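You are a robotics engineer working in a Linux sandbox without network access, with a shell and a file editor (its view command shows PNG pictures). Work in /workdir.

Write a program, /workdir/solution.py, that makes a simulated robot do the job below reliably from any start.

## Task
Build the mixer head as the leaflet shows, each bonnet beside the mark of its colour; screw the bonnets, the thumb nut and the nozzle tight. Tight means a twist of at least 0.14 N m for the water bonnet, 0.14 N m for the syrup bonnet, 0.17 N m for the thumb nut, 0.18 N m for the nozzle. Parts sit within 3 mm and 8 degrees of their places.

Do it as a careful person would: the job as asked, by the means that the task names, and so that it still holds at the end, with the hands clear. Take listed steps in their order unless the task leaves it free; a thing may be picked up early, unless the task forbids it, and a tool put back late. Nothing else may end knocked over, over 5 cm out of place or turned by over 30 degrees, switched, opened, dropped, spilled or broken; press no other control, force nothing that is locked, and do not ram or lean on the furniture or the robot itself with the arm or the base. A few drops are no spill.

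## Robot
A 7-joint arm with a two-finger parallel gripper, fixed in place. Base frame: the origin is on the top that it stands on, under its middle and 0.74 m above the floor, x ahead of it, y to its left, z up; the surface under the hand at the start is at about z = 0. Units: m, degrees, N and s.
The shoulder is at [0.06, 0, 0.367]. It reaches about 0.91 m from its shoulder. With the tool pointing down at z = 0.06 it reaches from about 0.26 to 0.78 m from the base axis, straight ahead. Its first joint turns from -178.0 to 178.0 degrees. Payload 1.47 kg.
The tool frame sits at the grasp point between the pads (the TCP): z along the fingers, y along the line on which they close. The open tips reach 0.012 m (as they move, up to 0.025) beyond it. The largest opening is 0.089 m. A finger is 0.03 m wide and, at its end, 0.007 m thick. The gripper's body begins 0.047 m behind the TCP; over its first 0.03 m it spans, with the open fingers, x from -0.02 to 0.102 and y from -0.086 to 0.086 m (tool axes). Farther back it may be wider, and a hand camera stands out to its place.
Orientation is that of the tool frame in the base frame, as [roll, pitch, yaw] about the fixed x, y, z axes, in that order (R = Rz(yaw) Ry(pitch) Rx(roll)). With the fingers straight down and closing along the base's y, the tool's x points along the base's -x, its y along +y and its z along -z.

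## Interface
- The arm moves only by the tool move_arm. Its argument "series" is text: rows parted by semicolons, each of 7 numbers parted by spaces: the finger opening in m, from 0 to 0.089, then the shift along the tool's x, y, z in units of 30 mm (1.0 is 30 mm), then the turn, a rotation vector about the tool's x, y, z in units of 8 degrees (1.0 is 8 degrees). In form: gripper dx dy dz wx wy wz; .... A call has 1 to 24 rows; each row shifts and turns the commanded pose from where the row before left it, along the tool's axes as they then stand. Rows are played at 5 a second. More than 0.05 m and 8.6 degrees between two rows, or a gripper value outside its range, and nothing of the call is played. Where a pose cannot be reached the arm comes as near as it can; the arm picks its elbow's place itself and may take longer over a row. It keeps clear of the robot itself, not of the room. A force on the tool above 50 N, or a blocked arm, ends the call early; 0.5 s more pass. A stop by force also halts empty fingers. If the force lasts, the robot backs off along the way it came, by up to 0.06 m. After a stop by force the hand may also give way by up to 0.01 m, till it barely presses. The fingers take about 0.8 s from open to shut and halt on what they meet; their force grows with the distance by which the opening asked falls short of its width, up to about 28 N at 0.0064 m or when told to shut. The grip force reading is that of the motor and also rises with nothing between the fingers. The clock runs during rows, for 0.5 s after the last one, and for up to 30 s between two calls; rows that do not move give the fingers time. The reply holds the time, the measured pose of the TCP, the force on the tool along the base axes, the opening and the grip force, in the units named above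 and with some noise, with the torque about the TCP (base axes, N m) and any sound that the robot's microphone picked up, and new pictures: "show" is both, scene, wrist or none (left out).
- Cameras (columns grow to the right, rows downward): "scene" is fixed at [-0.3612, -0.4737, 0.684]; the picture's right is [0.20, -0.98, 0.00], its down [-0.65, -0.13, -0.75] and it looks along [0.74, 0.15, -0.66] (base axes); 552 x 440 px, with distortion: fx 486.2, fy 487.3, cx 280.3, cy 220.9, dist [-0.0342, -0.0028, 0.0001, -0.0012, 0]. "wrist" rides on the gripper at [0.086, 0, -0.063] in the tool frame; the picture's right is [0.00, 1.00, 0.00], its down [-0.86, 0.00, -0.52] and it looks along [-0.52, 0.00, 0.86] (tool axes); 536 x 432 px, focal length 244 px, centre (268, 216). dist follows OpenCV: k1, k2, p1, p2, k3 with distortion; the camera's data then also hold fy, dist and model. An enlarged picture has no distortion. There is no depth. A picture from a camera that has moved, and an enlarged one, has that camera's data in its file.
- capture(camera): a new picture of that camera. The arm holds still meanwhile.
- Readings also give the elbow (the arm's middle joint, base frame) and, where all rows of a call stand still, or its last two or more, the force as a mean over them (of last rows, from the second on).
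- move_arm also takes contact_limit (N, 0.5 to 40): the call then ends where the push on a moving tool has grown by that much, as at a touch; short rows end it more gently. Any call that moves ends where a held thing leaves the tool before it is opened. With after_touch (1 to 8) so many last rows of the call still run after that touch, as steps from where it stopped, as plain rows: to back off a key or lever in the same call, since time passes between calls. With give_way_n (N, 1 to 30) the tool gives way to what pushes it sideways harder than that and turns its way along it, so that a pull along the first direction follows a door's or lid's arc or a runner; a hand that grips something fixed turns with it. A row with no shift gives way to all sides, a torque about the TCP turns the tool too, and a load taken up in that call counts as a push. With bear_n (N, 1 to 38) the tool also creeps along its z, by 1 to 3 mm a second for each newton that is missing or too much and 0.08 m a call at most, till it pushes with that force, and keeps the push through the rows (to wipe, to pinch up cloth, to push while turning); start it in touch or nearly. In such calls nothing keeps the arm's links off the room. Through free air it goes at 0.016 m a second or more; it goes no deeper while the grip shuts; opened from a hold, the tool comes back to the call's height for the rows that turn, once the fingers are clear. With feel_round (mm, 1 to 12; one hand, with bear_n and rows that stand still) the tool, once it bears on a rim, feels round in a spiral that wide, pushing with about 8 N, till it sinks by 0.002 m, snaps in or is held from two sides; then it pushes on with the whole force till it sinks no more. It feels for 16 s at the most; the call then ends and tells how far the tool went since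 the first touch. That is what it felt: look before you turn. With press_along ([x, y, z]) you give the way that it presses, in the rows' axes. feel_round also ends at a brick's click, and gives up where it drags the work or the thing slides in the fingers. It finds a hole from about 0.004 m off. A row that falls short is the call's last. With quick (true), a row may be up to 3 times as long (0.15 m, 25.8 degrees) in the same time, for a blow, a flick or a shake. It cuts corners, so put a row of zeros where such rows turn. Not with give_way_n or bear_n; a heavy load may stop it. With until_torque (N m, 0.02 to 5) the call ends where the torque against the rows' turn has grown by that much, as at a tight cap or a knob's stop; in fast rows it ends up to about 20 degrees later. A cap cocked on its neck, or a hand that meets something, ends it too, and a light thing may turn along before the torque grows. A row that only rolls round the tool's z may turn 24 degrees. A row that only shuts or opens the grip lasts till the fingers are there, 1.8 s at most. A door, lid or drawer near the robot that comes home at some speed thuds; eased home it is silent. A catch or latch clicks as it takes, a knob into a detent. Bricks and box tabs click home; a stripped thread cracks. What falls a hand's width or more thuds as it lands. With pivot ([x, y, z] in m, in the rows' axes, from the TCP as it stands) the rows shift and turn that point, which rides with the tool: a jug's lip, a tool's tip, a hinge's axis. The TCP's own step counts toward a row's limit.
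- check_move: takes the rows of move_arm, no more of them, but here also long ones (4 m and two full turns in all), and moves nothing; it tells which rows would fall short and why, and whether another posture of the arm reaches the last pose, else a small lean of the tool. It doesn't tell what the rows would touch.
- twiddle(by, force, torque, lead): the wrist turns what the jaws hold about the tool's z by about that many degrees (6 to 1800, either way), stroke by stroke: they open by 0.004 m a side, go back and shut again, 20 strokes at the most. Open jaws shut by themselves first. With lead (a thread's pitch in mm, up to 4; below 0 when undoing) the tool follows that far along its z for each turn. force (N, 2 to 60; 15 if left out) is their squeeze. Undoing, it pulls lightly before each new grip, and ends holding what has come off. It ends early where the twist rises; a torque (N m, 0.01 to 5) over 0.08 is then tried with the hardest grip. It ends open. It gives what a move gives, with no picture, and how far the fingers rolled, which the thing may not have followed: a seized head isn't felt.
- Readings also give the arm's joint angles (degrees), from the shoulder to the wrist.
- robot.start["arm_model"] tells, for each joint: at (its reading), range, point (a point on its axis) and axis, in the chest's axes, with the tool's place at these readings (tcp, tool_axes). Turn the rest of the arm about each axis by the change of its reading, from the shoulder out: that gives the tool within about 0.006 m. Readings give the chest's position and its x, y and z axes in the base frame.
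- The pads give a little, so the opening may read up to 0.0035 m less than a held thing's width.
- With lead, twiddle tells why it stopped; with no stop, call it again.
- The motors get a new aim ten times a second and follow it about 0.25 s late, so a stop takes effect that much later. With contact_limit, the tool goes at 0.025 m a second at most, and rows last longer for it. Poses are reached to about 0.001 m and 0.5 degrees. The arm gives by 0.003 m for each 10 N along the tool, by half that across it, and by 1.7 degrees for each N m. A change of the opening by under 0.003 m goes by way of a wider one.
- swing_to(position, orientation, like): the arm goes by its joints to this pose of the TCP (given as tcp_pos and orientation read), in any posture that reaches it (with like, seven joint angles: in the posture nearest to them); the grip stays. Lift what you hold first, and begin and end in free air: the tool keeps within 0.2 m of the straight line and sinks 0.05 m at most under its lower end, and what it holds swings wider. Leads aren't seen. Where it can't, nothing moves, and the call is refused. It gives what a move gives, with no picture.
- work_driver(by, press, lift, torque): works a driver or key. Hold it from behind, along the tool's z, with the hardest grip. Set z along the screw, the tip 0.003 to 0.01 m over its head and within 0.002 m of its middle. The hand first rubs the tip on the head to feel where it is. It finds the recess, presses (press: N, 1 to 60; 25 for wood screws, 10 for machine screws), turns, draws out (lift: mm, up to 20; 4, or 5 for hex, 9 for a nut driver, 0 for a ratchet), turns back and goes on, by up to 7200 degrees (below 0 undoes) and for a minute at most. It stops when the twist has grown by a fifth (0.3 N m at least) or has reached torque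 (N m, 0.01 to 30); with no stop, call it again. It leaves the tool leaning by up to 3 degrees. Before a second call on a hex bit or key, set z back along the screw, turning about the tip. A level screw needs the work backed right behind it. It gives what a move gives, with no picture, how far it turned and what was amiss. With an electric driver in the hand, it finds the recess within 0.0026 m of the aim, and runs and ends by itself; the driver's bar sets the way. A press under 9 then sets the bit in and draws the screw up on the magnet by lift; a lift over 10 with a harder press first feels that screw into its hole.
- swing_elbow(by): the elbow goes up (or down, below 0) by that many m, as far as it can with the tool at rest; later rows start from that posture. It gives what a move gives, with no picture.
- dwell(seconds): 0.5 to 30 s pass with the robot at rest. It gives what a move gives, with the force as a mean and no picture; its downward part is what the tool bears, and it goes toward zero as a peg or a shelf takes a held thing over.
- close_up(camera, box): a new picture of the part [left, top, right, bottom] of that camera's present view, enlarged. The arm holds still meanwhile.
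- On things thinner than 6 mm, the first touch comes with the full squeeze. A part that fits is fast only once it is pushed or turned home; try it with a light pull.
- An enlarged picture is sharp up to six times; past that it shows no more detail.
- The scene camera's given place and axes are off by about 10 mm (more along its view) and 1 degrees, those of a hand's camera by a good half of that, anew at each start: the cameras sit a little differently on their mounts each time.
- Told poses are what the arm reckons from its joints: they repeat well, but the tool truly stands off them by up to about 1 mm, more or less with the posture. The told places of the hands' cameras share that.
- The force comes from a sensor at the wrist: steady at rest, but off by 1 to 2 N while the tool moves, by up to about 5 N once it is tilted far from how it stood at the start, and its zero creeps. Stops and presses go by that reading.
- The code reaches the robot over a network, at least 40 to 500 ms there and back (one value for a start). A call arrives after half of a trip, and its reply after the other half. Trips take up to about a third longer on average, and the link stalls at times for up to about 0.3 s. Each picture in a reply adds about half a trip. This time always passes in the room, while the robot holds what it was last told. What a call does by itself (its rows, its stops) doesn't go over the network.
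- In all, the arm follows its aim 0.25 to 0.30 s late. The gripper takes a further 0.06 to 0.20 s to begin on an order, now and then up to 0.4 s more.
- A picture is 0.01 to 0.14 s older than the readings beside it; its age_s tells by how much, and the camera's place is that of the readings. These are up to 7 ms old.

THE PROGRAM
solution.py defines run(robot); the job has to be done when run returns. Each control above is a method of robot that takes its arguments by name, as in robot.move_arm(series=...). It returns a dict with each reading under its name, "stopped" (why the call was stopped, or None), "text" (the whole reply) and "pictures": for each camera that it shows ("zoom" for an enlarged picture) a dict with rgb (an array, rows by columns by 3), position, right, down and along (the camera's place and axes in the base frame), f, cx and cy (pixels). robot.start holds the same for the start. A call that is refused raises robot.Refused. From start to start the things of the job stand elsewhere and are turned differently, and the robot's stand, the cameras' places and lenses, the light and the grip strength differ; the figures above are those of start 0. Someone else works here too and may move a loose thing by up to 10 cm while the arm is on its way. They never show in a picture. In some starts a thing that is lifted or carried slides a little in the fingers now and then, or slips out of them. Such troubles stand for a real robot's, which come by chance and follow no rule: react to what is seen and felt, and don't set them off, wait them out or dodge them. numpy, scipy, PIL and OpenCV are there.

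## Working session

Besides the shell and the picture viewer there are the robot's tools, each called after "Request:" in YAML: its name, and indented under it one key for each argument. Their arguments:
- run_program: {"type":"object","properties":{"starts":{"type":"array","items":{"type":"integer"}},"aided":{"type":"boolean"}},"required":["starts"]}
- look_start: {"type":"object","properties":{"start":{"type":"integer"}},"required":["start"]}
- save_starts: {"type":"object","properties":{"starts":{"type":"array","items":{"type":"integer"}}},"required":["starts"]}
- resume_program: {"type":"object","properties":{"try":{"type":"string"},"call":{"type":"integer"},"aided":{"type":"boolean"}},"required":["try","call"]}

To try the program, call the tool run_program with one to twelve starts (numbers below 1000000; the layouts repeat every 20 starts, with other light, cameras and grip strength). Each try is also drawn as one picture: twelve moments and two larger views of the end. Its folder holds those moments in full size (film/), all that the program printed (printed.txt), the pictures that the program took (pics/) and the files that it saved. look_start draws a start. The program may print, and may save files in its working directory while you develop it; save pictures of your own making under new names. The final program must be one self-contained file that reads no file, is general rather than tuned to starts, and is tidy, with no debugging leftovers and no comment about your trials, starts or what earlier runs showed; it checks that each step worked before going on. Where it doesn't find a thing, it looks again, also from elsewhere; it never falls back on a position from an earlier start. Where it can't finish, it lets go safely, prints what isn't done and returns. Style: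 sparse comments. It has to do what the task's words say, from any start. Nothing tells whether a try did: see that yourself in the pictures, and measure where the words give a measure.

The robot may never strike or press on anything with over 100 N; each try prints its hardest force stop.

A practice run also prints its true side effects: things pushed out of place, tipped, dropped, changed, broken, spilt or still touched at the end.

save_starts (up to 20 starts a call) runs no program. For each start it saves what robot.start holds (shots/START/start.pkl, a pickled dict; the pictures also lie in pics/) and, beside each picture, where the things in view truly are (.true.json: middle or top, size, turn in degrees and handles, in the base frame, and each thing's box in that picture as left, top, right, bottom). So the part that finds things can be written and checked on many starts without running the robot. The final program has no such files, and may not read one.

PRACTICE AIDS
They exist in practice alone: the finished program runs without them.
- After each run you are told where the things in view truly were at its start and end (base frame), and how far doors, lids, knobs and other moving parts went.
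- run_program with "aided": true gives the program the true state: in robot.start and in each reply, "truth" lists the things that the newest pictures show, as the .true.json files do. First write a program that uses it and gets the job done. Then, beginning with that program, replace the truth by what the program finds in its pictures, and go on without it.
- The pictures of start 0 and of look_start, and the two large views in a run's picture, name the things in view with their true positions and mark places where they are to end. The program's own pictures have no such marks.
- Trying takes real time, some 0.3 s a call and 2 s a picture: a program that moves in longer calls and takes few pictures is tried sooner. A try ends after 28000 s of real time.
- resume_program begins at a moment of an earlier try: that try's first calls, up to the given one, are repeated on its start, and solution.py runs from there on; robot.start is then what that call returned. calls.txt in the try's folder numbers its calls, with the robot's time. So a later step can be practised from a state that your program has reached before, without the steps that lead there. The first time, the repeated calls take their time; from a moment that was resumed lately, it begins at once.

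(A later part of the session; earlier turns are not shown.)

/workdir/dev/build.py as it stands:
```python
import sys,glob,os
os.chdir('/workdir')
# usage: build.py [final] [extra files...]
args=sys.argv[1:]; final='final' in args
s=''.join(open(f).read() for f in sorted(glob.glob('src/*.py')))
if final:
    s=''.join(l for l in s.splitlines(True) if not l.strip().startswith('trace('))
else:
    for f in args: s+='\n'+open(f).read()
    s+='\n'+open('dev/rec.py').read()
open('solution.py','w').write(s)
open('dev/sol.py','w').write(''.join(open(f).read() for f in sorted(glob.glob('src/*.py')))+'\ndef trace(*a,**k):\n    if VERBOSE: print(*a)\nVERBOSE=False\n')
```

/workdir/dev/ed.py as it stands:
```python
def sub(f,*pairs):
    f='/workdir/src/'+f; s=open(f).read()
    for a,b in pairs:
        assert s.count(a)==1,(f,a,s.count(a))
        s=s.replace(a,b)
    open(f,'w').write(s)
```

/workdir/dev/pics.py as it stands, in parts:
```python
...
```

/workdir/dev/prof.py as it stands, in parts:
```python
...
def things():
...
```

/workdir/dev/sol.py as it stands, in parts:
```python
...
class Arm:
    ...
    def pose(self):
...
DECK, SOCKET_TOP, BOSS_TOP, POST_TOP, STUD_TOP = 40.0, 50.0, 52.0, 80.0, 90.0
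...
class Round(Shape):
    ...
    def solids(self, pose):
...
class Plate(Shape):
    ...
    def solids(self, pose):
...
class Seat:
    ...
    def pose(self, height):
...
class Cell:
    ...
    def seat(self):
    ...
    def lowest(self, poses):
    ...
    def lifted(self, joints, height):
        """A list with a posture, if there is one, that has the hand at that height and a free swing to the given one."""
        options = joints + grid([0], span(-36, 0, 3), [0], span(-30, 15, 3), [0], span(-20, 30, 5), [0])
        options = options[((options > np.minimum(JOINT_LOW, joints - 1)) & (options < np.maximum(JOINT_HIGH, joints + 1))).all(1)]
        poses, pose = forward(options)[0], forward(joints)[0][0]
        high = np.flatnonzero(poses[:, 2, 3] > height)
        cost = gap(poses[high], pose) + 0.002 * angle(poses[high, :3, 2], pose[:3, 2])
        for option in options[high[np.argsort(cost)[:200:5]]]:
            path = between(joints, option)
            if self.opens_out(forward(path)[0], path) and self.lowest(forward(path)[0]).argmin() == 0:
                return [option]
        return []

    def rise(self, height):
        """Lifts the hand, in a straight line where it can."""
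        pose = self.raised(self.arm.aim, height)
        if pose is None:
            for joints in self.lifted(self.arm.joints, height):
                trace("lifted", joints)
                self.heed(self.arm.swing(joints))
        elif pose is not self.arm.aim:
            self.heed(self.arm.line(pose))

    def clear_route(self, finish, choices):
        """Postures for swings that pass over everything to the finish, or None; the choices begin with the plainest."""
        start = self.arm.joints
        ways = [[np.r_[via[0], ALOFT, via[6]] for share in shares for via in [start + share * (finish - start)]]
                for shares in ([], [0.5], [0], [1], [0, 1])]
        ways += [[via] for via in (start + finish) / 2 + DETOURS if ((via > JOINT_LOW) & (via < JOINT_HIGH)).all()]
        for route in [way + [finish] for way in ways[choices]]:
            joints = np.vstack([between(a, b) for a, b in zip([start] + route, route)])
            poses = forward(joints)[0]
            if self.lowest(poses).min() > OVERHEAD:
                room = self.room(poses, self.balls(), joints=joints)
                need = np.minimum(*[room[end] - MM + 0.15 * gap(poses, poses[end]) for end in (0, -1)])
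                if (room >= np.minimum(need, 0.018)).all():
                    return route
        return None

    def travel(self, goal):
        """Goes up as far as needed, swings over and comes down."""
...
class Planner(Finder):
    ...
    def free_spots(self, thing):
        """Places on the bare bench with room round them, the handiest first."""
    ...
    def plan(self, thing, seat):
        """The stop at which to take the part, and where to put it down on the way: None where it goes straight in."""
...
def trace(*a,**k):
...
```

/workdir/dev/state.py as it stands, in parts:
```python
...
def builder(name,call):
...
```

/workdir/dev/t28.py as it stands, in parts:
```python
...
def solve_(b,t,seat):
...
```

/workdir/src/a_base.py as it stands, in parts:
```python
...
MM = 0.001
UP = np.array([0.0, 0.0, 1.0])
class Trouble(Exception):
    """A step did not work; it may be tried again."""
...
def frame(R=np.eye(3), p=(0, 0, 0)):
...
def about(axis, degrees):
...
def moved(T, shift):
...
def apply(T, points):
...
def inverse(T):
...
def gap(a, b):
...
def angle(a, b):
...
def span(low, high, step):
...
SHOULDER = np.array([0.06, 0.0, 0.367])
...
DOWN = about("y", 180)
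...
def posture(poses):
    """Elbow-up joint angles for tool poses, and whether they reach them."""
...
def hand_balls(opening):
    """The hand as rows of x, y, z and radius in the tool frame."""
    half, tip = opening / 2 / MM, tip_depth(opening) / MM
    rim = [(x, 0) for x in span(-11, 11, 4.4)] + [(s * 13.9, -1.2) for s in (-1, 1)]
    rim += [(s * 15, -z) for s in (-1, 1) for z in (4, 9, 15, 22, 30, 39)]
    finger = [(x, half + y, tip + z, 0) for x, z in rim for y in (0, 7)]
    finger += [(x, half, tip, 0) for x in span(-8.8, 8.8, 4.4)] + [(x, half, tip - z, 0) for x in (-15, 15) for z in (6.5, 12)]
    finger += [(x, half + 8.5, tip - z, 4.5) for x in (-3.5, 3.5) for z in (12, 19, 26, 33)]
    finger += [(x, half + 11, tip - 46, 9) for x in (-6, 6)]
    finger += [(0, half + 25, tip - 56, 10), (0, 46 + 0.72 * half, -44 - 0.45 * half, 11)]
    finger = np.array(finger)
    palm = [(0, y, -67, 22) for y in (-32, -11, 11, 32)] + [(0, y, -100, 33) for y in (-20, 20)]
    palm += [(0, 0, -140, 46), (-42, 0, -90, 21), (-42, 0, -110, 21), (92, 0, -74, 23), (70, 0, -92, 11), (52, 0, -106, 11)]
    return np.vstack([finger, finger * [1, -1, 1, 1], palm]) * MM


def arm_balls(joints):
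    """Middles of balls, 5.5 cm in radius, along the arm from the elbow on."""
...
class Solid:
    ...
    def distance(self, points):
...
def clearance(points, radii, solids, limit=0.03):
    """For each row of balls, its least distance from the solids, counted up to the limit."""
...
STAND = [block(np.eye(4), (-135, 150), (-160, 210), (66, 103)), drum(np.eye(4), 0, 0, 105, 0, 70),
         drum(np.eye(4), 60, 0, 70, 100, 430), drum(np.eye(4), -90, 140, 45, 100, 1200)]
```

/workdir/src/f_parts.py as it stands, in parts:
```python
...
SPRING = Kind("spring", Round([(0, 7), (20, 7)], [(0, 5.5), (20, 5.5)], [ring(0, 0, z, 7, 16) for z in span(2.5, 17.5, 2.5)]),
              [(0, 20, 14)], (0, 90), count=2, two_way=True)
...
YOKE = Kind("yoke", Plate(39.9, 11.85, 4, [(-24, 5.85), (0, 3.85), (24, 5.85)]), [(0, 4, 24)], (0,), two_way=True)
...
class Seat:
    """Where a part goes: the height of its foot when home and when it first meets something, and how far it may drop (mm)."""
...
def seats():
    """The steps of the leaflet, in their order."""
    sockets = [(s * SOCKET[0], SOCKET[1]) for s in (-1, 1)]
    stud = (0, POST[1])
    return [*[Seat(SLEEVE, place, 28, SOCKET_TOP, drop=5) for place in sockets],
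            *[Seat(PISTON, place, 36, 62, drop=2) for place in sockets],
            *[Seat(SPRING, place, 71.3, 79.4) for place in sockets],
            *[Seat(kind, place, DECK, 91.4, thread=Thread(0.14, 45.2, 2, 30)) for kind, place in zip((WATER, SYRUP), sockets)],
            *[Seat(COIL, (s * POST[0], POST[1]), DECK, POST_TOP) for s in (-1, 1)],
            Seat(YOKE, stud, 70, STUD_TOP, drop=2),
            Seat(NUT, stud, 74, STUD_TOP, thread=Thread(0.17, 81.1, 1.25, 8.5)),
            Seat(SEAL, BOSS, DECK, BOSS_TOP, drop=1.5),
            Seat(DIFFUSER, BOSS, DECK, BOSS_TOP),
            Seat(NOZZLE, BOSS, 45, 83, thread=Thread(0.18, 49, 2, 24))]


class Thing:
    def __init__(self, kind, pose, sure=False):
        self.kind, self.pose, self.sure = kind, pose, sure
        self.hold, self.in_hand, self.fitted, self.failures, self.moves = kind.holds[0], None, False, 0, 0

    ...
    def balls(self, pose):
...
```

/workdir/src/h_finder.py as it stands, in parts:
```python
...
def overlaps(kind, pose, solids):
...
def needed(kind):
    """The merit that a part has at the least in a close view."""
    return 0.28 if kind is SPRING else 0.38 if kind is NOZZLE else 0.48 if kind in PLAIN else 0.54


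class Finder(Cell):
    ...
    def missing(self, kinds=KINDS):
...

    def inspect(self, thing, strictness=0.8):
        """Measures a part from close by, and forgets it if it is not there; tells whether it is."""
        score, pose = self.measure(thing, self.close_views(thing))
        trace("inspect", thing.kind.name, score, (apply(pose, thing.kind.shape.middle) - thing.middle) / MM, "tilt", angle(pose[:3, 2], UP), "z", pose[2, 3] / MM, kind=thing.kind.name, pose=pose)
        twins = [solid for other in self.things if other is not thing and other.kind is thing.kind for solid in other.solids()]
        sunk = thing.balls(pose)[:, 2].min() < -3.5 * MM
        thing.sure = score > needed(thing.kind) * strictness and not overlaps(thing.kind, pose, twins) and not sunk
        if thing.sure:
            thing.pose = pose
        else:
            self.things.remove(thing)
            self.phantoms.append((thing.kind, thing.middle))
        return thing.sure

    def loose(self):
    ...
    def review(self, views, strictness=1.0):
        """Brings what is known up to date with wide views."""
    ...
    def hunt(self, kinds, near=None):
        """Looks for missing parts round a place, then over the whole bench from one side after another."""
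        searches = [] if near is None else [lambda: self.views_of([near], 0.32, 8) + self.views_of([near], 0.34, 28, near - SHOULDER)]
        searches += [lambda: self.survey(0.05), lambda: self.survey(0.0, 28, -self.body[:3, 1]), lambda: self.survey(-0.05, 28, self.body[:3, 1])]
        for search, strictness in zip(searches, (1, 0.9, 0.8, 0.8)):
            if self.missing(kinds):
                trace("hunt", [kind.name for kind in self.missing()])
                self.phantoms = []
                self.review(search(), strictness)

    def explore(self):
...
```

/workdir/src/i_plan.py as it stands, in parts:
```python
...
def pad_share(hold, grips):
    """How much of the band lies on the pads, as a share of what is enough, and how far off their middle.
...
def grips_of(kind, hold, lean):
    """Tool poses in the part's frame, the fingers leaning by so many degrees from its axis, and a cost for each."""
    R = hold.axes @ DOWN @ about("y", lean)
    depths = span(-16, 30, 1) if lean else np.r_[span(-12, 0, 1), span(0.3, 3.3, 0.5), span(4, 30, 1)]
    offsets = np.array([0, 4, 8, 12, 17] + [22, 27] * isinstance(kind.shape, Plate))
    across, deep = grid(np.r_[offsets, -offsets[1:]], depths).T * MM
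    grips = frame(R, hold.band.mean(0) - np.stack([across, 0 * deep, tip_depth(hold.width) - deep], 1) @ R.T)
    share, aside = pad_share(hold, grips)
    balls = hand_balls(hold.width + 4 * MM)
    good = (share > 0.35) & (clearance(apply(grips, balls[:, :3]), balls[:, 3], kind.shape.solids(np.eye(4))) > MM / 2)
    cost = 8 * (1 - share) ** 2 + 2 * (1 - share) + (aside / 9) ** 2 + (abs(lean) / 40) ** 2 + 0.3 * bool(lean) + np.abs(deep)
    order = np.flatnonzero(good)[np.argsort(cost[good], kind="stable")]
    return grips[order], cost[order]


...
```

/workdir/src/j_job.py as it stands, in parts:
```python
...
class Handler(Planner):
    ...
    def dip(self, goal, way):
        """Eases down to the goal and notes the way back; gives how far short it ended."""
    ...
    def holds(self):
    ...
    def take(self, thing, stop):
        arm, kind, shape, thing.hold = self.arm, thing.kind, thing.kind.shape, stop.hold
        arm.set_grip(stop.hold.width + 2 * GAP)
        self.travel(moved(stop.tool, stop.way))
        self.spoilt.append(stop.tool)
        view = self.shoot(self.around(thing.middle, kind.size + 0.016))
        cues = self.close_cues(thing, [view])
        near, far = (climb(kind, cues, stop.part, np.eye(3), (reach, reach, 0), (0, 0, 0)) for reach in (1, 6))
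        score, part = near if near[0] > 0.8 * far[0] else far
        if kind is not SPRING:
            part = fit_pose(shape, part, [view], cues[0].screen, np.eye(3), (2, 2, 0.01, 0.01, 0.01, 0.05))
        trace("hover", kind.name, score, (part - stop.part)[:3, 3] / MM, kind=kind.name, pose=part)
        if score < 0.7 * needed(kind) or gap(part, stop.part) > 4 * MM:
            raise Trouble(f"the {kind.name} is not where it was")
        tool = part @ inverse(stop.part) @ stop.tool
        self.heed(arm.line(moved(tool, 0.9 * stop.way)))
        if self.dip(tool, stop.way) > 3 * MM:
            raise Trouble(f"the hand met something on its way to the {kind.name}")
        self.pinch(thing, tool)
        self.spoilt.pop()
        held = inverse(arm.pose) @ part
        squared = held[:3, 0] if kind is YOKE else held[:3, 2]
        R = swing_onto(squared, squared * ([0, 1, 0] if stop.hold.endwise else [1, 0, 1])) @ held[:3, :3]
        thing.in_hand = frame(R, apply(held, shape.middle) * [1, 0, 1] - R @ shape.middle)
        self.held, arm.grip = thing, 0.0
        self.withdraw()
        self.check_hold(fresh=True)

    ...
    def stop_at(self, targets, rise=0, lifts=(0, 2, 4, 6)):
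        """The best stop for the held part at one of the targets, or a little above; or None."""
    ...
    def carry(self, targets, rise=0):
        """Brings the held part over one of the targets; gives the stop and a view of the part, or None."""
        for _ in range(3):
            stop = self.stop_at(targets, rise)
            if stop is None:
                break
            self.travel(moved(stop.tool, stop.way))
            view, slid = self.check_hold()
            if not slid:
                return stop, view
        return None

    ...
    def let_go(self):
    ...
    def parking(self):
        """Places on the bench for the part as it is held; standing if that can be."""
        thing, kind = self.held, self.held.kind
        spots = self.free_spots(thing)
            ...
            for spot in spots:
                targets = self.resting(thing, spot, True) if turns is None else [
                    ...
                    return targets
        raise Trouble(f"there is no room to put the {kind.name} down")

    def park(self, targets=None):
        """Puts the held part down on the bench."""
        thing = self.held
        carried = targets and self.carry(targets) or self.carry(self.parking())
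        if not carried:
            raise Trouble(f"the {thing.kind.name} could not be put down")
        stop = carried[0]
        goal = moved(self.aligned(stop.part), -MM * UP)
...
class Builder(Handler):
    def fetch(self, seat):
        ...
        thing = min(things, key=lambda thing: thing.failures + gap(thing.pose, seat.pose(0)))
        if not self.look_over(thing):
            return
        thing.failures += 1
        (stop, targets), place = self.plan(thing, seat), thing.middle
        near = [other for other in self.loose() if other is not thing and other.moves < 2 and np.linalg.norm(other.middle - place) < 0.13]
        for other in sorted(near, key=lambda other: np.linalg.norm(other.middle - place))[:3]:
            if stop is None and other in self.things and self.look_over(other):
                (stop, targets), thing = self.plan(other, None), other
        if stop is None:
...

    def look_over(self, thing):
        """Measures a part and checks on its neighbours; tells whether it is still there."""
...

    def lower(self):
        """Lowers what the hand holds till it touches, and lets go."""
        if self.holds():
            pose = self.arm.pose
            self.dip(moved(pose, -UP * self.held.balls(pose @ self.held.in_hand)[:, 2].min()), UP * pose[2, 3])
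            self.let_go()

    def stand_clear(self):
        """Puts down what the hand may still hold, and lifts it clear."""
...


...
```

```bash
cd /workdir/dev; awk '/===== piston/{n++} n>=1 && /===== spring/{exit} n>=1' ../runs/018_start105/trace.txt | cut -c1-170 | grep -v "body \|via " | head -48; echo; awk '/===== piston/{exit} /===== sleeve/{n++} n>=1' ../runs/018_start110/trace.txt | grep -v "stop: stopped in row .*as much" | cut -c1-150
```

```text
[93 p34 203s] ===== piston
[97 p36 212s] inspect piston 0.78 [-0.52  0.81  1.07] tilt 84.82 z 6.39
[98 p37 212s] plan piston 9.20 60.00 park 0 0
[103 p38 227s] hover piston 0.75 [-0.56 -0.32 -0.  ]
[106 p38 235s]    stop: stopped in row 4: the force on the tool changed by as much as was asked; the commanded pose now lies on the row's line, as far along as the tool g
[106 p38 235s] TROUBLE piston the hand met something on its way to the piston Trouble('the
[113 p40 249s] inspect piston 0.85 [ 0.03 -0.15  0.4 ] tilt 0.18 z 0.40
[114 p41 249s] plan piston 0.41 0.00 None 0
[117 p42 258s] hover piston 0.82 [-0.2   0.22 -0.  ]
[121 p42 267s] shut -0.50 [ 0.17 -0.47 -0.05] [ 0.  -0.4  0.3]
[123 p43 271s] hold piston 0.56 0.56  [-0.05  0.11 -0.  ] 0.00 open 15.50
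[127 p44 277s] hold piston 0.56 0.56  [ 0.    0.01 -0.01] 0.00 open 15.50
[130 p45 286s] sunk 37.99 of 38.00 [0. 0.] [-0.16 -0.08] [ 0.1 -0.2  0. ]
[133 p46 291s] seated piston 0.69 0.68 [-0.25  0.   35.  ] 0.00
[133 p46 291s] ===== piston
[137 p48 299s] inspect piston 0.69 [-0.22 -0.05 -0.63] tilt 84.82 z 5.76
[138 p49 299s] plan piston 13.22 60.00 park 0 0
[143 p50 318s] hover piston 0.72 [-0.27  0.55  0.  ]
[146 p50 325s]    stop: stopped in row 4: the force on the tool changed by as much as was asked; the commanded pose now lies on the row's line, as far along as the tool g
[146 p50 325s] TROUBLE piston the hand met something on its way to the piston Trouble('the
[153 p52 339s] inspect piston 0.84 [-0.03  0.02  1.06] tilt 85.83 z 7.20
[154 p53 339s] plan piston 14.00 75.00 park 90 0
[159 p54 356s] hover piston 0.71 [-0.02  0.15 -0.  ]
[163 p54 364s] shut -0.50 [ 0.21 -0.38 -0.16] [-0.7 -0.1 -0.1]
[165 p55 368s] hold piston 0.61 0.60  [ 0.19 -0.09 -0.  ] 0.00 open 15.50
[170 p56 378s] hold piston 0.64 0.64  [ 0.    0.06 -0.14] 0.00 open 15.50
[173 p56 386s]    stop: stopped in row 4: the force on the tool changed by as much as was asked; the commanded pose now lies on the row's line, as far along as the tool g
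[173 p56 386s] parked piston 2.08
[180 p58 403s] inspect piston 0.84 [ 0.88 -0.81 -0.79] tilt 84.96 z 6.27
[181 p59 403s] plan piston 13.08 90.00 park 90 2
[186 p60 422s] hover piston 0.74 [-0.14  0.02 -0.  ]
[190 p60 432s] shut -0.50 [-0.05  0.02 -0.06] [-0.4  0.1  0. ]
[192 p61 436s] hold piston 0.55 0.55  [ 0.63 -0.02 -0.  ] 0.00 open 42.90
[197 p62 444s] hold piston 0.56 0.57  [ 0.    0.02 -0.  ] 0.00 open 42.90
[200 p62 452s]    stop: stopped in row 4: the force on the tool changed by as much as was asked; the commanded pose now lies on the row's line, as far along as the tool g
[200 p62 452s] parked piston 1.83
[207 p64 468s] inspect piston 0.74 [ 0.94 -1.14 -0.73] tilt 84.83 z 6.09
[208 p65 468s] plan piston 16.13 90.00 park 90 2
[213 p66 493s] hover piston 0.73 [-0.15 -0.19  0.  ]
[217 p66 502s] shut -0.50 [-0.07  0.12  0.17] [-0.2 -0.1  0.4]
[219 p67 506s] hold piston 0.54 0.57  [1.17 0.08 0.  ] 0.00 open 42.90
[220 p67 510s]    stop: stopped in row 2: the held thing left the tool; the commanded pose is now the measured one
[220 p67 510s] TROUBLE piston the arm was stopped: stopped in row 2: the held thing left the tool; the commanded pose is now the measured one Trouble('the
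[222 p67 513s] hunt ['piston']
[224 p68 516s] views 1 of 1
[226 p69 519s] views 1 of 1
[226 p69 519s] found piston 0.65 [ 166.54 -351.48    7.28] 85.00
[230 p71 528s] inspect piston 0.75 [-0.31 -0.01  0.63] tilt 84.81 z 5.95

[44 p22 72s] ===== sleeve
[48 p24 80s] inspect sleeve 0.54 [-0.29  0.35 -1.7 ] tilt 90.02 z 8.93
[49 p25 80s] plan sleeve 6.31 30.00 None 0
[55 p26 94s] hover sleeve 0.40 [ 0.62  1.33 -0.  ]
[59 p26 103s] shut -0.80 [ 0.23 -0.19  0.1 ] [0.6 0.9 1.1]
[61 p27 106s] hold sleeve 0.47 0.47  [ 0.09 -0.19 -0.  ] 0.00 open 17.20
[66 p28 118s] hold sleeve 0.42 0.40  [ 0.    0.21 -0.01] 0.00 open 17.20
[67 p29 118s] body [-0.02 -0.64  0.34]
[69 p29 123s] sunk 50.44 of 33.00 [0. 0.] [0.4 0.1] [0.3 0.5 1. ]
[70 p29 126s] peck 50.53 of 33.00 [-0.74 -0.06] [-0.5 -0.6] [0.3 0.6 0.9]
[71 p29 128s] peck 50.33 of 33.00 [-0.39  0.82] [0.4 0.3] [0.2 0.5 0.8]
[72 p29 131s] peck 50.29 of 33.00 [-0.98  0.81] [-0.  -0.1] [0.2 0.8 0.7]
[73 p29 134s] peck 50.44 of 33.00 [-1.09  1.3 ] [-0.5  0.6] [0.1 0.4 1. ]
[74 p29 136s] peck 50.23 of 33.00 [ 0.15 -0.58] [ 0.7 -0.9] [0.7 1.  0.8]
[75 p29 140s] peck 50.24 of 33.00 [-0.08  1.44] [-0.1  1.1] [-0.2  0.6  0.7]
[76 p29 142s] peck 50.34 of 33.00 [-1.24  0.2 ] [-1.2 -0.1] [0.4 0.4 0.9]
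[77 p29 145s] peck 50.36 of 33.00 [-0.27 -1.07] [-0.5 -1.5] [0.3 0.4 0.6]
[78 p29 149s] peck 50.37 of 33.00 [1.39 1.01] [1.9 0.6] [0.  0.5 0.9]
[79 p29 151s] peck 50.04 of 33.00 [0.69 1.5 ] [0.9 0.9] [0.2 0.4 0.7]
[79 p29 151s] TROUBLE sleeve the sleeve would not go in Trouble('the
[82 p30 155s] hold sleeve 0.37 0.33  [0.   0.32 0.27] 0.00 open 17.50
[86 p31 161s] hold sleeve 0.32 0.33  [-0.   -0.05  0.24] 0.00 open 17.50
[87 p32 161s] body [-0.13 -0.73  0.32]
[89 p32 167s] sunk 50.47 of 33.00 [0. 0.] [ 0.32 -0.62] [0.3 0.8 0.7]
[90 p32 169s] peck 50.67 of 33.00 [-0.44  0.62] [-0.18 -0.02] [0.6 0.3 0.6]
[91 p32 172s] peck 50.70 of 33.00 [0.34 0.88] [0.52 0.78] [-0.1  0.9  0.9]
[92 p32 174s] peck 50.56 of 33.00 [-0.86  0.56] [-0.68  0.28] [0.6 0.8 1. ]
[93 p32 177s] peck 50.06 of 33.00 [ 0.89 -0.08] [ 1.72 -1.02] [0.6 0.1 1.2]
[94 p32 180s] peck 50.36 of 33.00 [0.5  0.56] [ 1.02 -0.12] [-0.1  0.6  1.4]
[95 p32 182s] peck 50.24 of 33.00 [-0.82 -0.59] [ 0.12 -1.12] [0.2 0.8 1.2]
[96 p32 185s] peck 50.52 of 33.00 [-0.81  1.56] [-0.18  0.58] [0.3 0.4 1.2]
[97 p32 188s] peck 50.60 of 33.00 [-1.38 -0.16] [-0.98 -0.92] [0.8 0.3 1. ]
[98 p32 191s] peck 50.40 of 33.00 [-0.74  1.95] [-0.38  1.08] [0.  0.5 1.2]
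[99 p32 194s] peck 50.36 of 33.00 [-1.72  0.52] [-1.58 -0.22] [0.2 1.1 1.2]
[99 p32 194s] TROUBLE sleeve the sleeve would not go in Trouble('the
[102 p33 198s] hold sleeve 0.32 0.30  [-0.    0.13 -0.25] 0.00 open 17.50
[106 p34 204s] hold sleeve 0.32 0.49 SLID [ 0.91 -1.17  1.24] 8.56 open 17.50
[111 p35 213s] hold sleeve 0.43 0.45  [ 0.   -0.02  0.02] 0.00 open 17.50
[114 p35 221s] parked sleeve 4.07
[121 p37 235s] inspect sleeve 0.70 [-0.06 -0.18  0.49] tilt 0.23 z 0.49
[122 p38 235s] plan sleeve 1.05 0.00 None 0
[127 p39 245s] hover sleeve 0.70 [-0.38 -0.01 -0.  ]
[131 p39 253s] shut -0.50 [0.42 0.39 0.35] [ 0.   0.1 -0.3]
[133 p40 257s] hold sleeve 0.57 0.55  [0.47 0.14 0.  ] 0.00 open 17.50
[138 p41 263s] hold sleeve 0.48 0.47  [-0.    0.04 -0.02] 0.00 open 17.50
[139 p42 263s] body [-0.82  0.22  0.32]
[141 p42 271s] sunk 33.25 of 33.00 [0. 0.] [0.29 0.3 ] [ 0.3 -0.2 -0.4]
[144 p43 276s] body [-0.94 -0.11  0.22]
[144 p43 276s] seated sleeve 0.64 0.65 [-0.   -0.71 28.  ] 0.00
[144 p43 276s] ===== sleeve
[148 p45 285s] inspect sleeve 0.69 [-1.01  1.42 -2.71] tilt 0.29 z 0.35
[149 p46 285s] plan sleeve 1.21 0.00 None 0
[154 p47 294s] hover sleeve 0.71 [-1.03  1.02  0.  ]
[158 p47 303s] shut -0.50 [-0.28 -0.02  0.39] [ 0.2 -0.2 -0.2]
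[160 p48 306s] hold sleeve 0.53 0.53  [0.63 0.12 0.  ] 0.00 open 17.50
[165 p49 314s] hold sleeve 0.44 0.42  [-0.   -0.01 -0.  ] 0.00 open 17.50
[166 p50 314s] body [-0.36  0.91  0.42]
[168 p50 319s] sunk 49.23 of 33.00 [0. 0.] [-0.14 -0.22] [-0.1  0.2  0. ]
[169 p50 323s] peck 32.03 of 33.00 [0.33 0.38] [0.26 0.38] [ 0.1 -0.3 -0.5]
[172 p51 328s] body [-0.38  0.99  0.48]
[172 p51 328s] seated sleeve 0.65 0.65 [-0.36 -0.35 27.  ] 0.00
```

```bash
cd /workdir/dev; cat > t37.py <<'E'
from state import *
import sys
name=sys.argv[1]
for call in map(int,sys.argv[2:]):
    r,b,S=builder(name,call); T=b.arm.pose; hb=hand_balls(b.arm.opening); P=apply(T,hb[:,:3]); print(call,'tcp(body)',apply(inverse(b.body),T[:3,3])/MM,'tilt',angle(T[:3,2],-UP).round(),'x up',T[2,0].round(2),'q',b.arm.joints,'F',b.arm.state['wrist_force'],b.arm.state['torque'],b.arm.opening)
    L=[((P[:,2]-hb[:,3]).min(),'bench',hb[(P[:,2]-hb[:,3]).argmin()]/MM)]
    for nm,ss in [('furn%d'%i,[s]) for i,s in enumerate(STAND+b.furniture)]+[(t.kind.name,t.solids()) for t in b.things]:
        d=np.min([s.distance(P)-hb[:,3] for s in ss],0); L.append((d.min(),nm+str(apply(inverse(b.body),ss[0].pose[:3,3])/MM),hb[d.argmin()]/MM))
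        A=arm_balls(b.arm.joints)[0]; d=np.min([s.distance(A)-.055 for s in ss],0); L.append((d.min(),nm+' arm',d.argmin()))
    for x in sorted(L,key=lambda x:x[0])[:4]: print('   %.1f'%(x[0]/MM),*x[1:])
E
python3 t37.py 018_start105 106 146; python3 st.py 018_start105 104 107 | cut -c1-260; python3 pics.py 018_start105 37-38 49-50 | tail -1
```

```text
106 tcp(body) [-154.72   13.99   38.1 ] tilt 24.0 x up -0.41 q [-70.6  70.6  -0.8  52.5   9.8  79.6  19.7] F [-1.0, 0.3, 1.2] [-0.13, -0.15, -0.07] 0.0257
   3.0 syrup bonnet[-194.    50.    40.5] [  0.    37.85 -31.17  10.  ]
   4.6 piston[-135.17   12.48    7.59] [ 11.   -12.85  24.83   0.  ]
   10.7 bench [ 13.9  -19.85  23.63   0.  ]
   13.8 furn6[ 0.  -0.   4.5] [-11.   -12.85  24.83   0.  ]
146 tcp(body) [-154.22   13.29   38.2 ] tilt 24.0 x up -0.41 q [-71.2  70.6   0.1  52.6   9.6  79.5  20.5] F [-1.1, 0.4, 0.5] [-0.09, -0.12, -0.07] 0.0257
   4.0 syrup bonnet[-194.    50.    40.5] [  0.    37.85 -31.17  10.  ]
   4.4 piston[-134.37   12.26    6.96] [11.   12.85 24.83  0.  ]
   10.8 bench [ 13.9  -19.85  23.63   0.  ]
   13.8 furn6[ 0.  -0.   4.5] [-11.   -12.85  24.83   0.  ]
104 move_ [ 289.2 -554.9   86.6] tilt 25 [-71  66   0  54  10  84  20] w25.7 [-1.  0. -0.] 
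105 move_ [ 289.6 -555.1   38.4] tilt 25 [-71  71  -1  52  10  80  20] w25.7 [-1.  0.  2.] 
106 move_ [ 289.4 -555.3   38.1] tilt 24 [-71  71  -1  52  10  80  20] w25.7 [-1.  0.  1.] in row 4: the force on the tool changed by as much as was aske
107 move_ [ 289.9 -554.1   38.8] tilt 25 [-71  71   0  51  10  81  20] w25.7 [-1.  0.  2.] 
```

View /workdir/tmp/a.png

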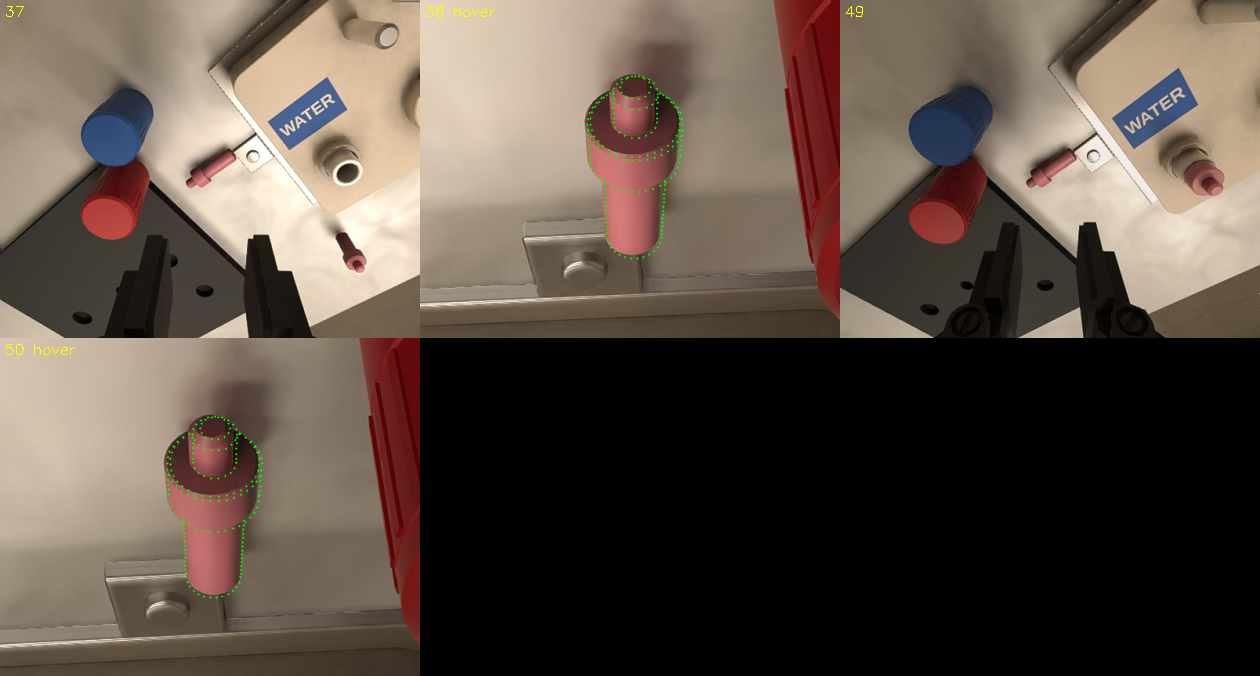

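```bash
cd /workdir/dev; python3 - <<'E'
from ed import sub
sub('a_base.py',("""    finger += [(0, half + 25, tip - 56, 10), (0, 46 + 0.72 * half, -44 - 0.45 * half, 11)]
    finger = np.array(finger)
""","""    finger = np.vstack([finger, np.linspace((0, half + 25, tip - 55, 10.5), (0, 46 + 0.72 * half, -43 - 0.45 * half, 11), 3)])
"""))
sub('h_finder.py',("""    return 0.28 if kind is SPRING else""","""    return 0.33 if kind is SPRING else"""),
("""    def inspect(self, thing, strictness=0.8):""","""    def buried(self, thing, pose):
        \"\"\"The share of a part that would lie within the bench or other things.\"\"\"
        flesh = apply(pose, thing.kind.flesh)
        inside = (clearance(flesh[:, None], 0, self.solids([thing])) < -MM) | (flesh[:, 2] < -MM)
        for middle, radius in self.holes:
            inside &= np.linalg.norm((flesh - middle)[:, :2], axis=1) > radius + MM
        return inside.mean()

    def forget(self, thing):
        self.things.remove(thing)
        self.phantoms.append((thing.kind, thing.middle))

    def inspect(self, thing, strictness=0.8):"""),
("""        sunk = thing.balls(pose)[:, 2].min() < -3.5 * MM
        thing.sure = score > needed(thing.kind) * strictness and not overlaps(thing.kind, pose, twins) and not sunk
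        if thing.sure:
            thing.pose = pose
        else:
            self.things.remove(thing)
            self.phantoms.append((thing.kind, thing.middle))
""","""        sunk = thing.balls(pose)[:, 2].min() < -3.5 * MM or thing.kind is SPRING and self.buried(thing, pose) > 0.06 and score < 0.45
        thing.sure = score > needed(thing.kind) * strictness and not overlaps(thing.kind, pose, twins) and not sunk
        if thing.sure:
            thing.pose, thing.faint = pose, score < 1.2 * needed(thing.kind)
        else:
            self.forget(thing)
"""),
("""                trace("hunt", [kind.name for kind in self.missing()])
                self.phantoms = []
                self.review(search(), strictness)
""","""                trace("hunt", [kind.name for kind in self.missing()])
                self.phantoms = self.phantoms if strictness > 0.85 else []
                self.review(search(), strictness)
"""))
sub('f_parts.py',("""        self.kind, self.pose, self.sure = kind, pose, sure
""","""        self.kind, self.pose, self.sure, self.faint = kind, pose, sure, False
"""))
sub('j_job.py',("""        if not self.look_over(thing):
            return
        thing.failures += 1
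        (stop, targets), place = self.plan(thing, seat), thing.middle
        near = [other for other in self.loose() if other is not thing and other.moves < 2 and np.linalg.norm(other.middle - place) < 0.13]
""","""        if not self.look_over(thing):
            return
        if thing.faint and thing.failures > 1:
            return self.forget(thing)
        thing.failures += 1
        (stop, targets), place = self.plan(thing, seat), thing.middle
        near = [other for other in self.loose() if other is not thing and other.moves < 2 and np.linalg.norm(other.middle - place) < 0.13]
"""),
("""        if score < 0.7 * needed(kind) or gap""","""        if score < 0.6 * needed(kind) or gap"""),
("""        raise Trouble(f"there is no room to put the {kind.name} down")

    def park(self, targets=None):
        \"\"\"Puts the held part down on the bench.\"\"\"
        thing = self.held
        carried = targets and self.carry(targets) or self.carry(self.parking())
        if not carried:
            raise Trouble(f"the {thing.kind.name} could not be put down")
""","""        return []

    def lower(self):
        \"\"\"Lowers what the hand holds till it touches, and lets go.\"\"\"
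        if self.holds():
            pose = self.arm.pose
            self.dip(moved(pose, -UP * (self.lowest(pose) + 2 * MM)), UP * pose[2, 3])
            self.let_go()

    def unload(self):
        \"\"\"Puts the held part on a free place as it hangs from the upright hand.\"\"\"
        for spot in self.free_spots(self.held):
            tools = frame(about("z", span(0, 345, 15)) @ DOWN, spot + 0.12 * UP)
            joints, reached = posture(tools)
            if reached.any():
                room = self.room(moved(tools[reached], -0.085 * UP), self.balls(), joints=joints[reached])
                self.travel(tools[reached][room.argmax()])
                return self.lower()
        raise Trouble(f"there is no room to put the {self.held.kind.name} down")

    def park(self, targets=None):
        \"\"\"Puts the held part down on the bench.\"\"\"
        thing = self.held
        carried = self.carry(targets or []) or self.carry(self.parking())
        if not carried:
            return self.unload()
"""),
("""    def lower(self):
        \"\"\"Lowers what the hand holds till it touches, and lets go.\"\"\"
        if self.holds():
            pose = self.arm.pose
            self.dip(moved(pose, -UP * self.held.balls(pose @ self.held.in_hand)[:, 2].min()), UP * pose[2, 3])
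            self.let_go()

    def stand_clear""","""    def stand_clear"""),
("""            stop = self.stop_at(targets, rise)
            if stop is None:
""","""            stop = targets and self.stop_at(targets, rise)
            if not stop:
"""))
E
cd ..; python3 dev/build.py; cd dev; python3 t37.py 018_start105 106 146 | grep -v bench; grep -n "needed(" ../src/*.py | cut -c1-170; grep -n "===== spring" -A28 ../runs/018_start112/trace.txt | grep -B6 -A6 "TROUBLE" | cut -c1-150
```

```text
106 tcp(body) [-154.72   13.99   38.1 ] tilt 24.0 x up -0.41 q [-70.6  70.6  -0.8  52.5   9.8  79.6  19.7] F [-1.0, 0.3, 1.2] [-0.13, -0.15, -0.07] 0.0257
   2.9 syrup bonnet[-194.    50.    40.5] [  0.    46.55 -39.48  10.75]
   4.6 piston[-135.17   12.48    7.59] [ 11.   -12.85  24.83   0.  ]
   13.8 furn6[ 0.  -0.   4.5] [-11.   -12.85  24.83   0.  ]
146 tcp(body) [-154.22   13.29   38.2 ] tilt 24.0 x up -0.41 q [-71.2  70.6   0.1  52.6   9.6  79.5  20.5] F [-1.1, 0.4, 0.5] [-0.09, -0.12, -0.07] 0.0257
   3.6 syrup bonnet[-194.    50.    40.5] [  0.    46.55 -39.48  10.75]
   4.4 piston[-134.37   12.26    6.96] [11.   12.85 24.83  0.  ]
   13.8 furn6[ 0.  -0.   4.5] [-11.   -12.85  24.83   0.  ]
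../src/h_finder.py:18:def needed(kind):
../src/h_finder.py:216:        thing.sure = score > needed(thing.kind) * strictness and not overlaps(thing.kind, pose, twins) and not sunk
../src/h_finder.py:218:            thing.pose, thing.faint = pose, score < 1.2 * needed(thing.kind)
../src/h_finder.py:230:            if shown and climb(thing.kind, shown, thing.pose, np.eye(3), (3, 3, 0), (0, 0, 0), (1, 0.5))[0] < 0.55 * needed(thing.kind):
../src/j_job.py:58:        if score < 0.6 * needed(kind) or gap(part, stop.part) > 4 * MM:
../src/j_job.py:241:        if max(score, askew) < 0.6 * needed(kind):
69:[138 p50 291s] ===== spring
70-[142 p52 300s] inspect spring 0.65 [0. 0. 0.] tilt 0.00 z 0.00
71-[143 p53 300s] plan spring 0.62 0.00 None 0
72-[148 p54 311s] hover spring 0.57 [0.75 0.25 0.  ]
73-[152 p54 319s] shut -10.00 [ 0.12  0.27 -0.02] [0.2 0.3 0. ]
74-[153 p54 321s] TROUBLE spring the fingers did not close on the spring as they should Trouble('the
75-[160 p56 333s] inspect spring 0.59 [1. 1. 0.] tilt 0.00 z 0.00
76-[161 p57 333s] plan spring 2.30 30.00 None 0
77-[166 p58 342s] hover spring 0.56 [-0.25 -0.75  0.  ]
78-[170 p58 351s] shut -0.30 [ 0.22 -0.4   0.78] [ 0.5 -1.5  2.7]
79-[172 p59 355s] hold spring 0.44 0.44  [0. 0. 0.] 0.00 open 13.70
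80-[176 p60 361s] hold spring 0.30 0.30  [0. 0. 0.] 0.00 open 13.70
```

```bash
cd /workdir/dev; python3 - <<'E'
from ed import sub
sub('a_base.py',("(0, half + 25, tip - 55, 10.5), (0, 46 + 0.72 * half, -43 - 0.45 * half, 11), 3)","(0, half + 25, tip - 55, 11.5), (0, 46 + 0.72 * half, -43 - 0.45 * half, 11.5), 3)"))
E
cd ..; python3 dev/build.py; cd dev; cat > t38.py <<'E'
"""plan every step of good runs: t38.py part(0/1)"""
from state import *
import sys,re,sol
from t28 import solve_
runs={}
for d in sorted(glob.glob('/workdir/runs/01[578]_start1??/trace.txt')):
    txt=open(d).read(); n=d.split('/')[-2]
    if txt.count('=====')==15 or n[-3:] not in runs: runs[n[-3:]]=(n,txt)
for key in sorted(runs)[int(sys.argv[1])::2]:
    name,txt=runs[key]; marks=[int(m) for m in re.findall(r'\[(\d+) p\d+ \d+s\] =====',txt)]; o=[]
    for i,m in enumerate(marks):
        r,b,S=builder(name,m); seat=S[i]; c=[t for t in b.loose() if t.kind is seat.kind]
        if not c: o.append('-'); continue
        t=min(c,key=lambda t:gap(t.pose,seat.pose(0))); s=solve_(b,t,seat)
        if s.count('/')>1 or 'FAIL' in s or float(s.split('/')[-1])>2: o.append(seat.kind.name[:6]+':'+s)
    print(key,' | '.join(o),flush=True)
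E
(OMP_NUM_THREADS=1 timeout 570 python3 t38.py 0 > ../tmp/p0.txt 2>&1 &  OMP_NUM_THREADS=1 timeout 570 python3 t38.py 1 > ../tmp/p1.txt 2>&1; wait); sort ../tmp/p0.txt ../tmp/p1.txt
```

```text
100 
101 
102 
103 spring: nU0/0.0 0/0.6
104 yoke: nU0/0.0 FAIL
105 piston: U0/1.1 0/0.0 | piston: U0/1.0 0/0.0
106 yoke: nU0/0.0 FAIL
107 
108 syrup : R0/0.1 0/1.0
109 
110 
111 
112 
113 
114 
115 sleeve: R0/0.1 0/0.7 | yoke: nU0/0.6 FAIL
116 
117 piston: U0/0.8 0/0.0
118 
119 spring: R1/0.8 0/0.6 | spring: nU0/0.0 0/0.4
```

```bash
cd /workdir/dev; python3 - <<'E'
from ed import sub
sub('f_parts.py',("Seat(YOKE, stud, 70, STUD_TOP, drop=2)","Seat(YOKE, stud, 70, STUD_TOP, drop=4)"))
sub('i_plan.py',("""    offsets = np.array([0, 4, 8, 12, 17] + [22, 27] * isinstance(kind.shape, Plate))
""","""    offsets = span(0, 28, 2) if isinstance(kind.shape, Plate) else np.array([0, 4, 8, 12, 17])
"""))
E
cd ..; python3 dev/build.py; cd dev; cat > t39.py <<'E'
from state import *
import sys,re,sol,time
runs={}
for d in sorted(glob.glob('/workdir/runs/01[578]_start1??/trace.txt')):
    txt=open(d).read(); n=d.split('/')[-2]
    if txt.count('=====')>=11: runs[n[-3:]]=(n,txt)
for key in sorted(runs):
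    name,txt=runs[key]; m=[int(m) for m in re.findall(r'\[(\d+) p\d+ \d+s\] ===== yoke',txt)][0]
    r,b,S=builder(name,m+8); seat=S[10]; t=[t for t in b.things if t.kind is YOKE][0]; b.held=None; t0=time.time(); st,tg=b.plan(t,seat)
    if st is None: print(key,'FAIL'); continue
    hb=hand_balls(.024); q=apply(inverse(t.pose)@st.tool,hb[:,:3])/MM; sh=pad_share(st.hold,(inverse(st.part)@st.tool)[None])
    print(key,'r %.2f'%np.hypot(*(t.middle-SHOULDER)[:2]),'lean %.0f'%angle(st.tool[:3,2],-UP),tg and 'park','low',q[q[:,2].argmin()],'room %.1f'%(b.room(st.tool[None],hb,[t])[0]/MM),'share %.2f aside %.1f'%(sh[0][0],sh[1][0]),'%.1fs'%(time.time()-t0))
E
OMP_NUM_THREADS=1 timeout 570 python3 t39.py
```

```text
100 r 0.66 lean 15 None low [-16.42  12.    -2.4 ] room 1.1 share 0.79 aside 4.1 1.6s
101 r 0.77 lean 15 None low [-18.61 -12.    -1.95] room 1.3 share 0.72 aside 4.6 1.5s
102 r 0.27 lean 15 None low [12.7  12.   -2.88] room 0.6 share 0.85 aside 3.2 1.6s
103 r 0.27 lean 15 None low [ 18.35 -12.    -2.92] room 0.8 share 0.86 aside 3.4 1.5s
104 r 0.81 lean 30 None low [18.1  12.   -2.45] room 2.8 share 0.49 aside 8.4 1.4s
105 r 0.32 lean 15 None low [-12.7  -12.    -2.88] room 0.7 share 0.85 aside 3.2 1.6s
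106 r 0.80 lean 30 None low [-18.1  -12.    -2.45] room 2.9 share 0.49 aside 8.4 1.5s
107 r 0.82 lean 30 None low [-18.1   12.    -2.45] room 2.5 share 0.49 aside 8.4 1.7s
108 r 0.30 lean 15 None low [ 16.42 -12.    -2.4 ] room 0.6 share 0.79 aside 4.1 1.9s
109 r 0.78 lean 15 None low [-18.35 -12.    -2.92] room 0.8 share 0.86 aside 3.4 1.6s
110 r 0.21 lean 15 None low [-18.35  12.    -2.92] room 2.0 share 0.86 aside 3.4 1.5s
111 r 0.36 lean 15 None low [-20.54  12.    -2.47] room 0.6 share 0.80 aside 3.9 1.6s
112 r 0.26 lean 15 None low [-18.61  12.    -1.95] room 1.2 share 0.72 aside 4.6 1.6s
113 r 0.30 lean 15 None low [-18.61  12.    -1.95] room 1.3 share 0.72 aside 4.6 1.5s
114 r 0.23 lean 15 None low [-16.42  12.    -2.4 ] room 0.6 share 0.79 aside 4.1 1.6s
115 r 0.83 lean 30 None low [-18.1  -12.    -2.45] room 3.1 share 0.49 aside 8.4 1.5s
116 r 0.23 lean 15 None low [ 16.42 -12.    -2.4 ] room 0.9 share 0.79 aside 4.1 1.5s
118 r 0.30 lean 15 None low [ 18.35 -12.    -2.92] room 0.8 share 0.86 aside 3.4 1.6s
119 r 0.25 lean 16 None low [-12.44 -12.    -1.91] room 1.0 share 0.71 aside 4.8 1.6s
```

```bash
cd /workdir; cp solution.py tmp/sol_019.py
```

```text
(no output)
```

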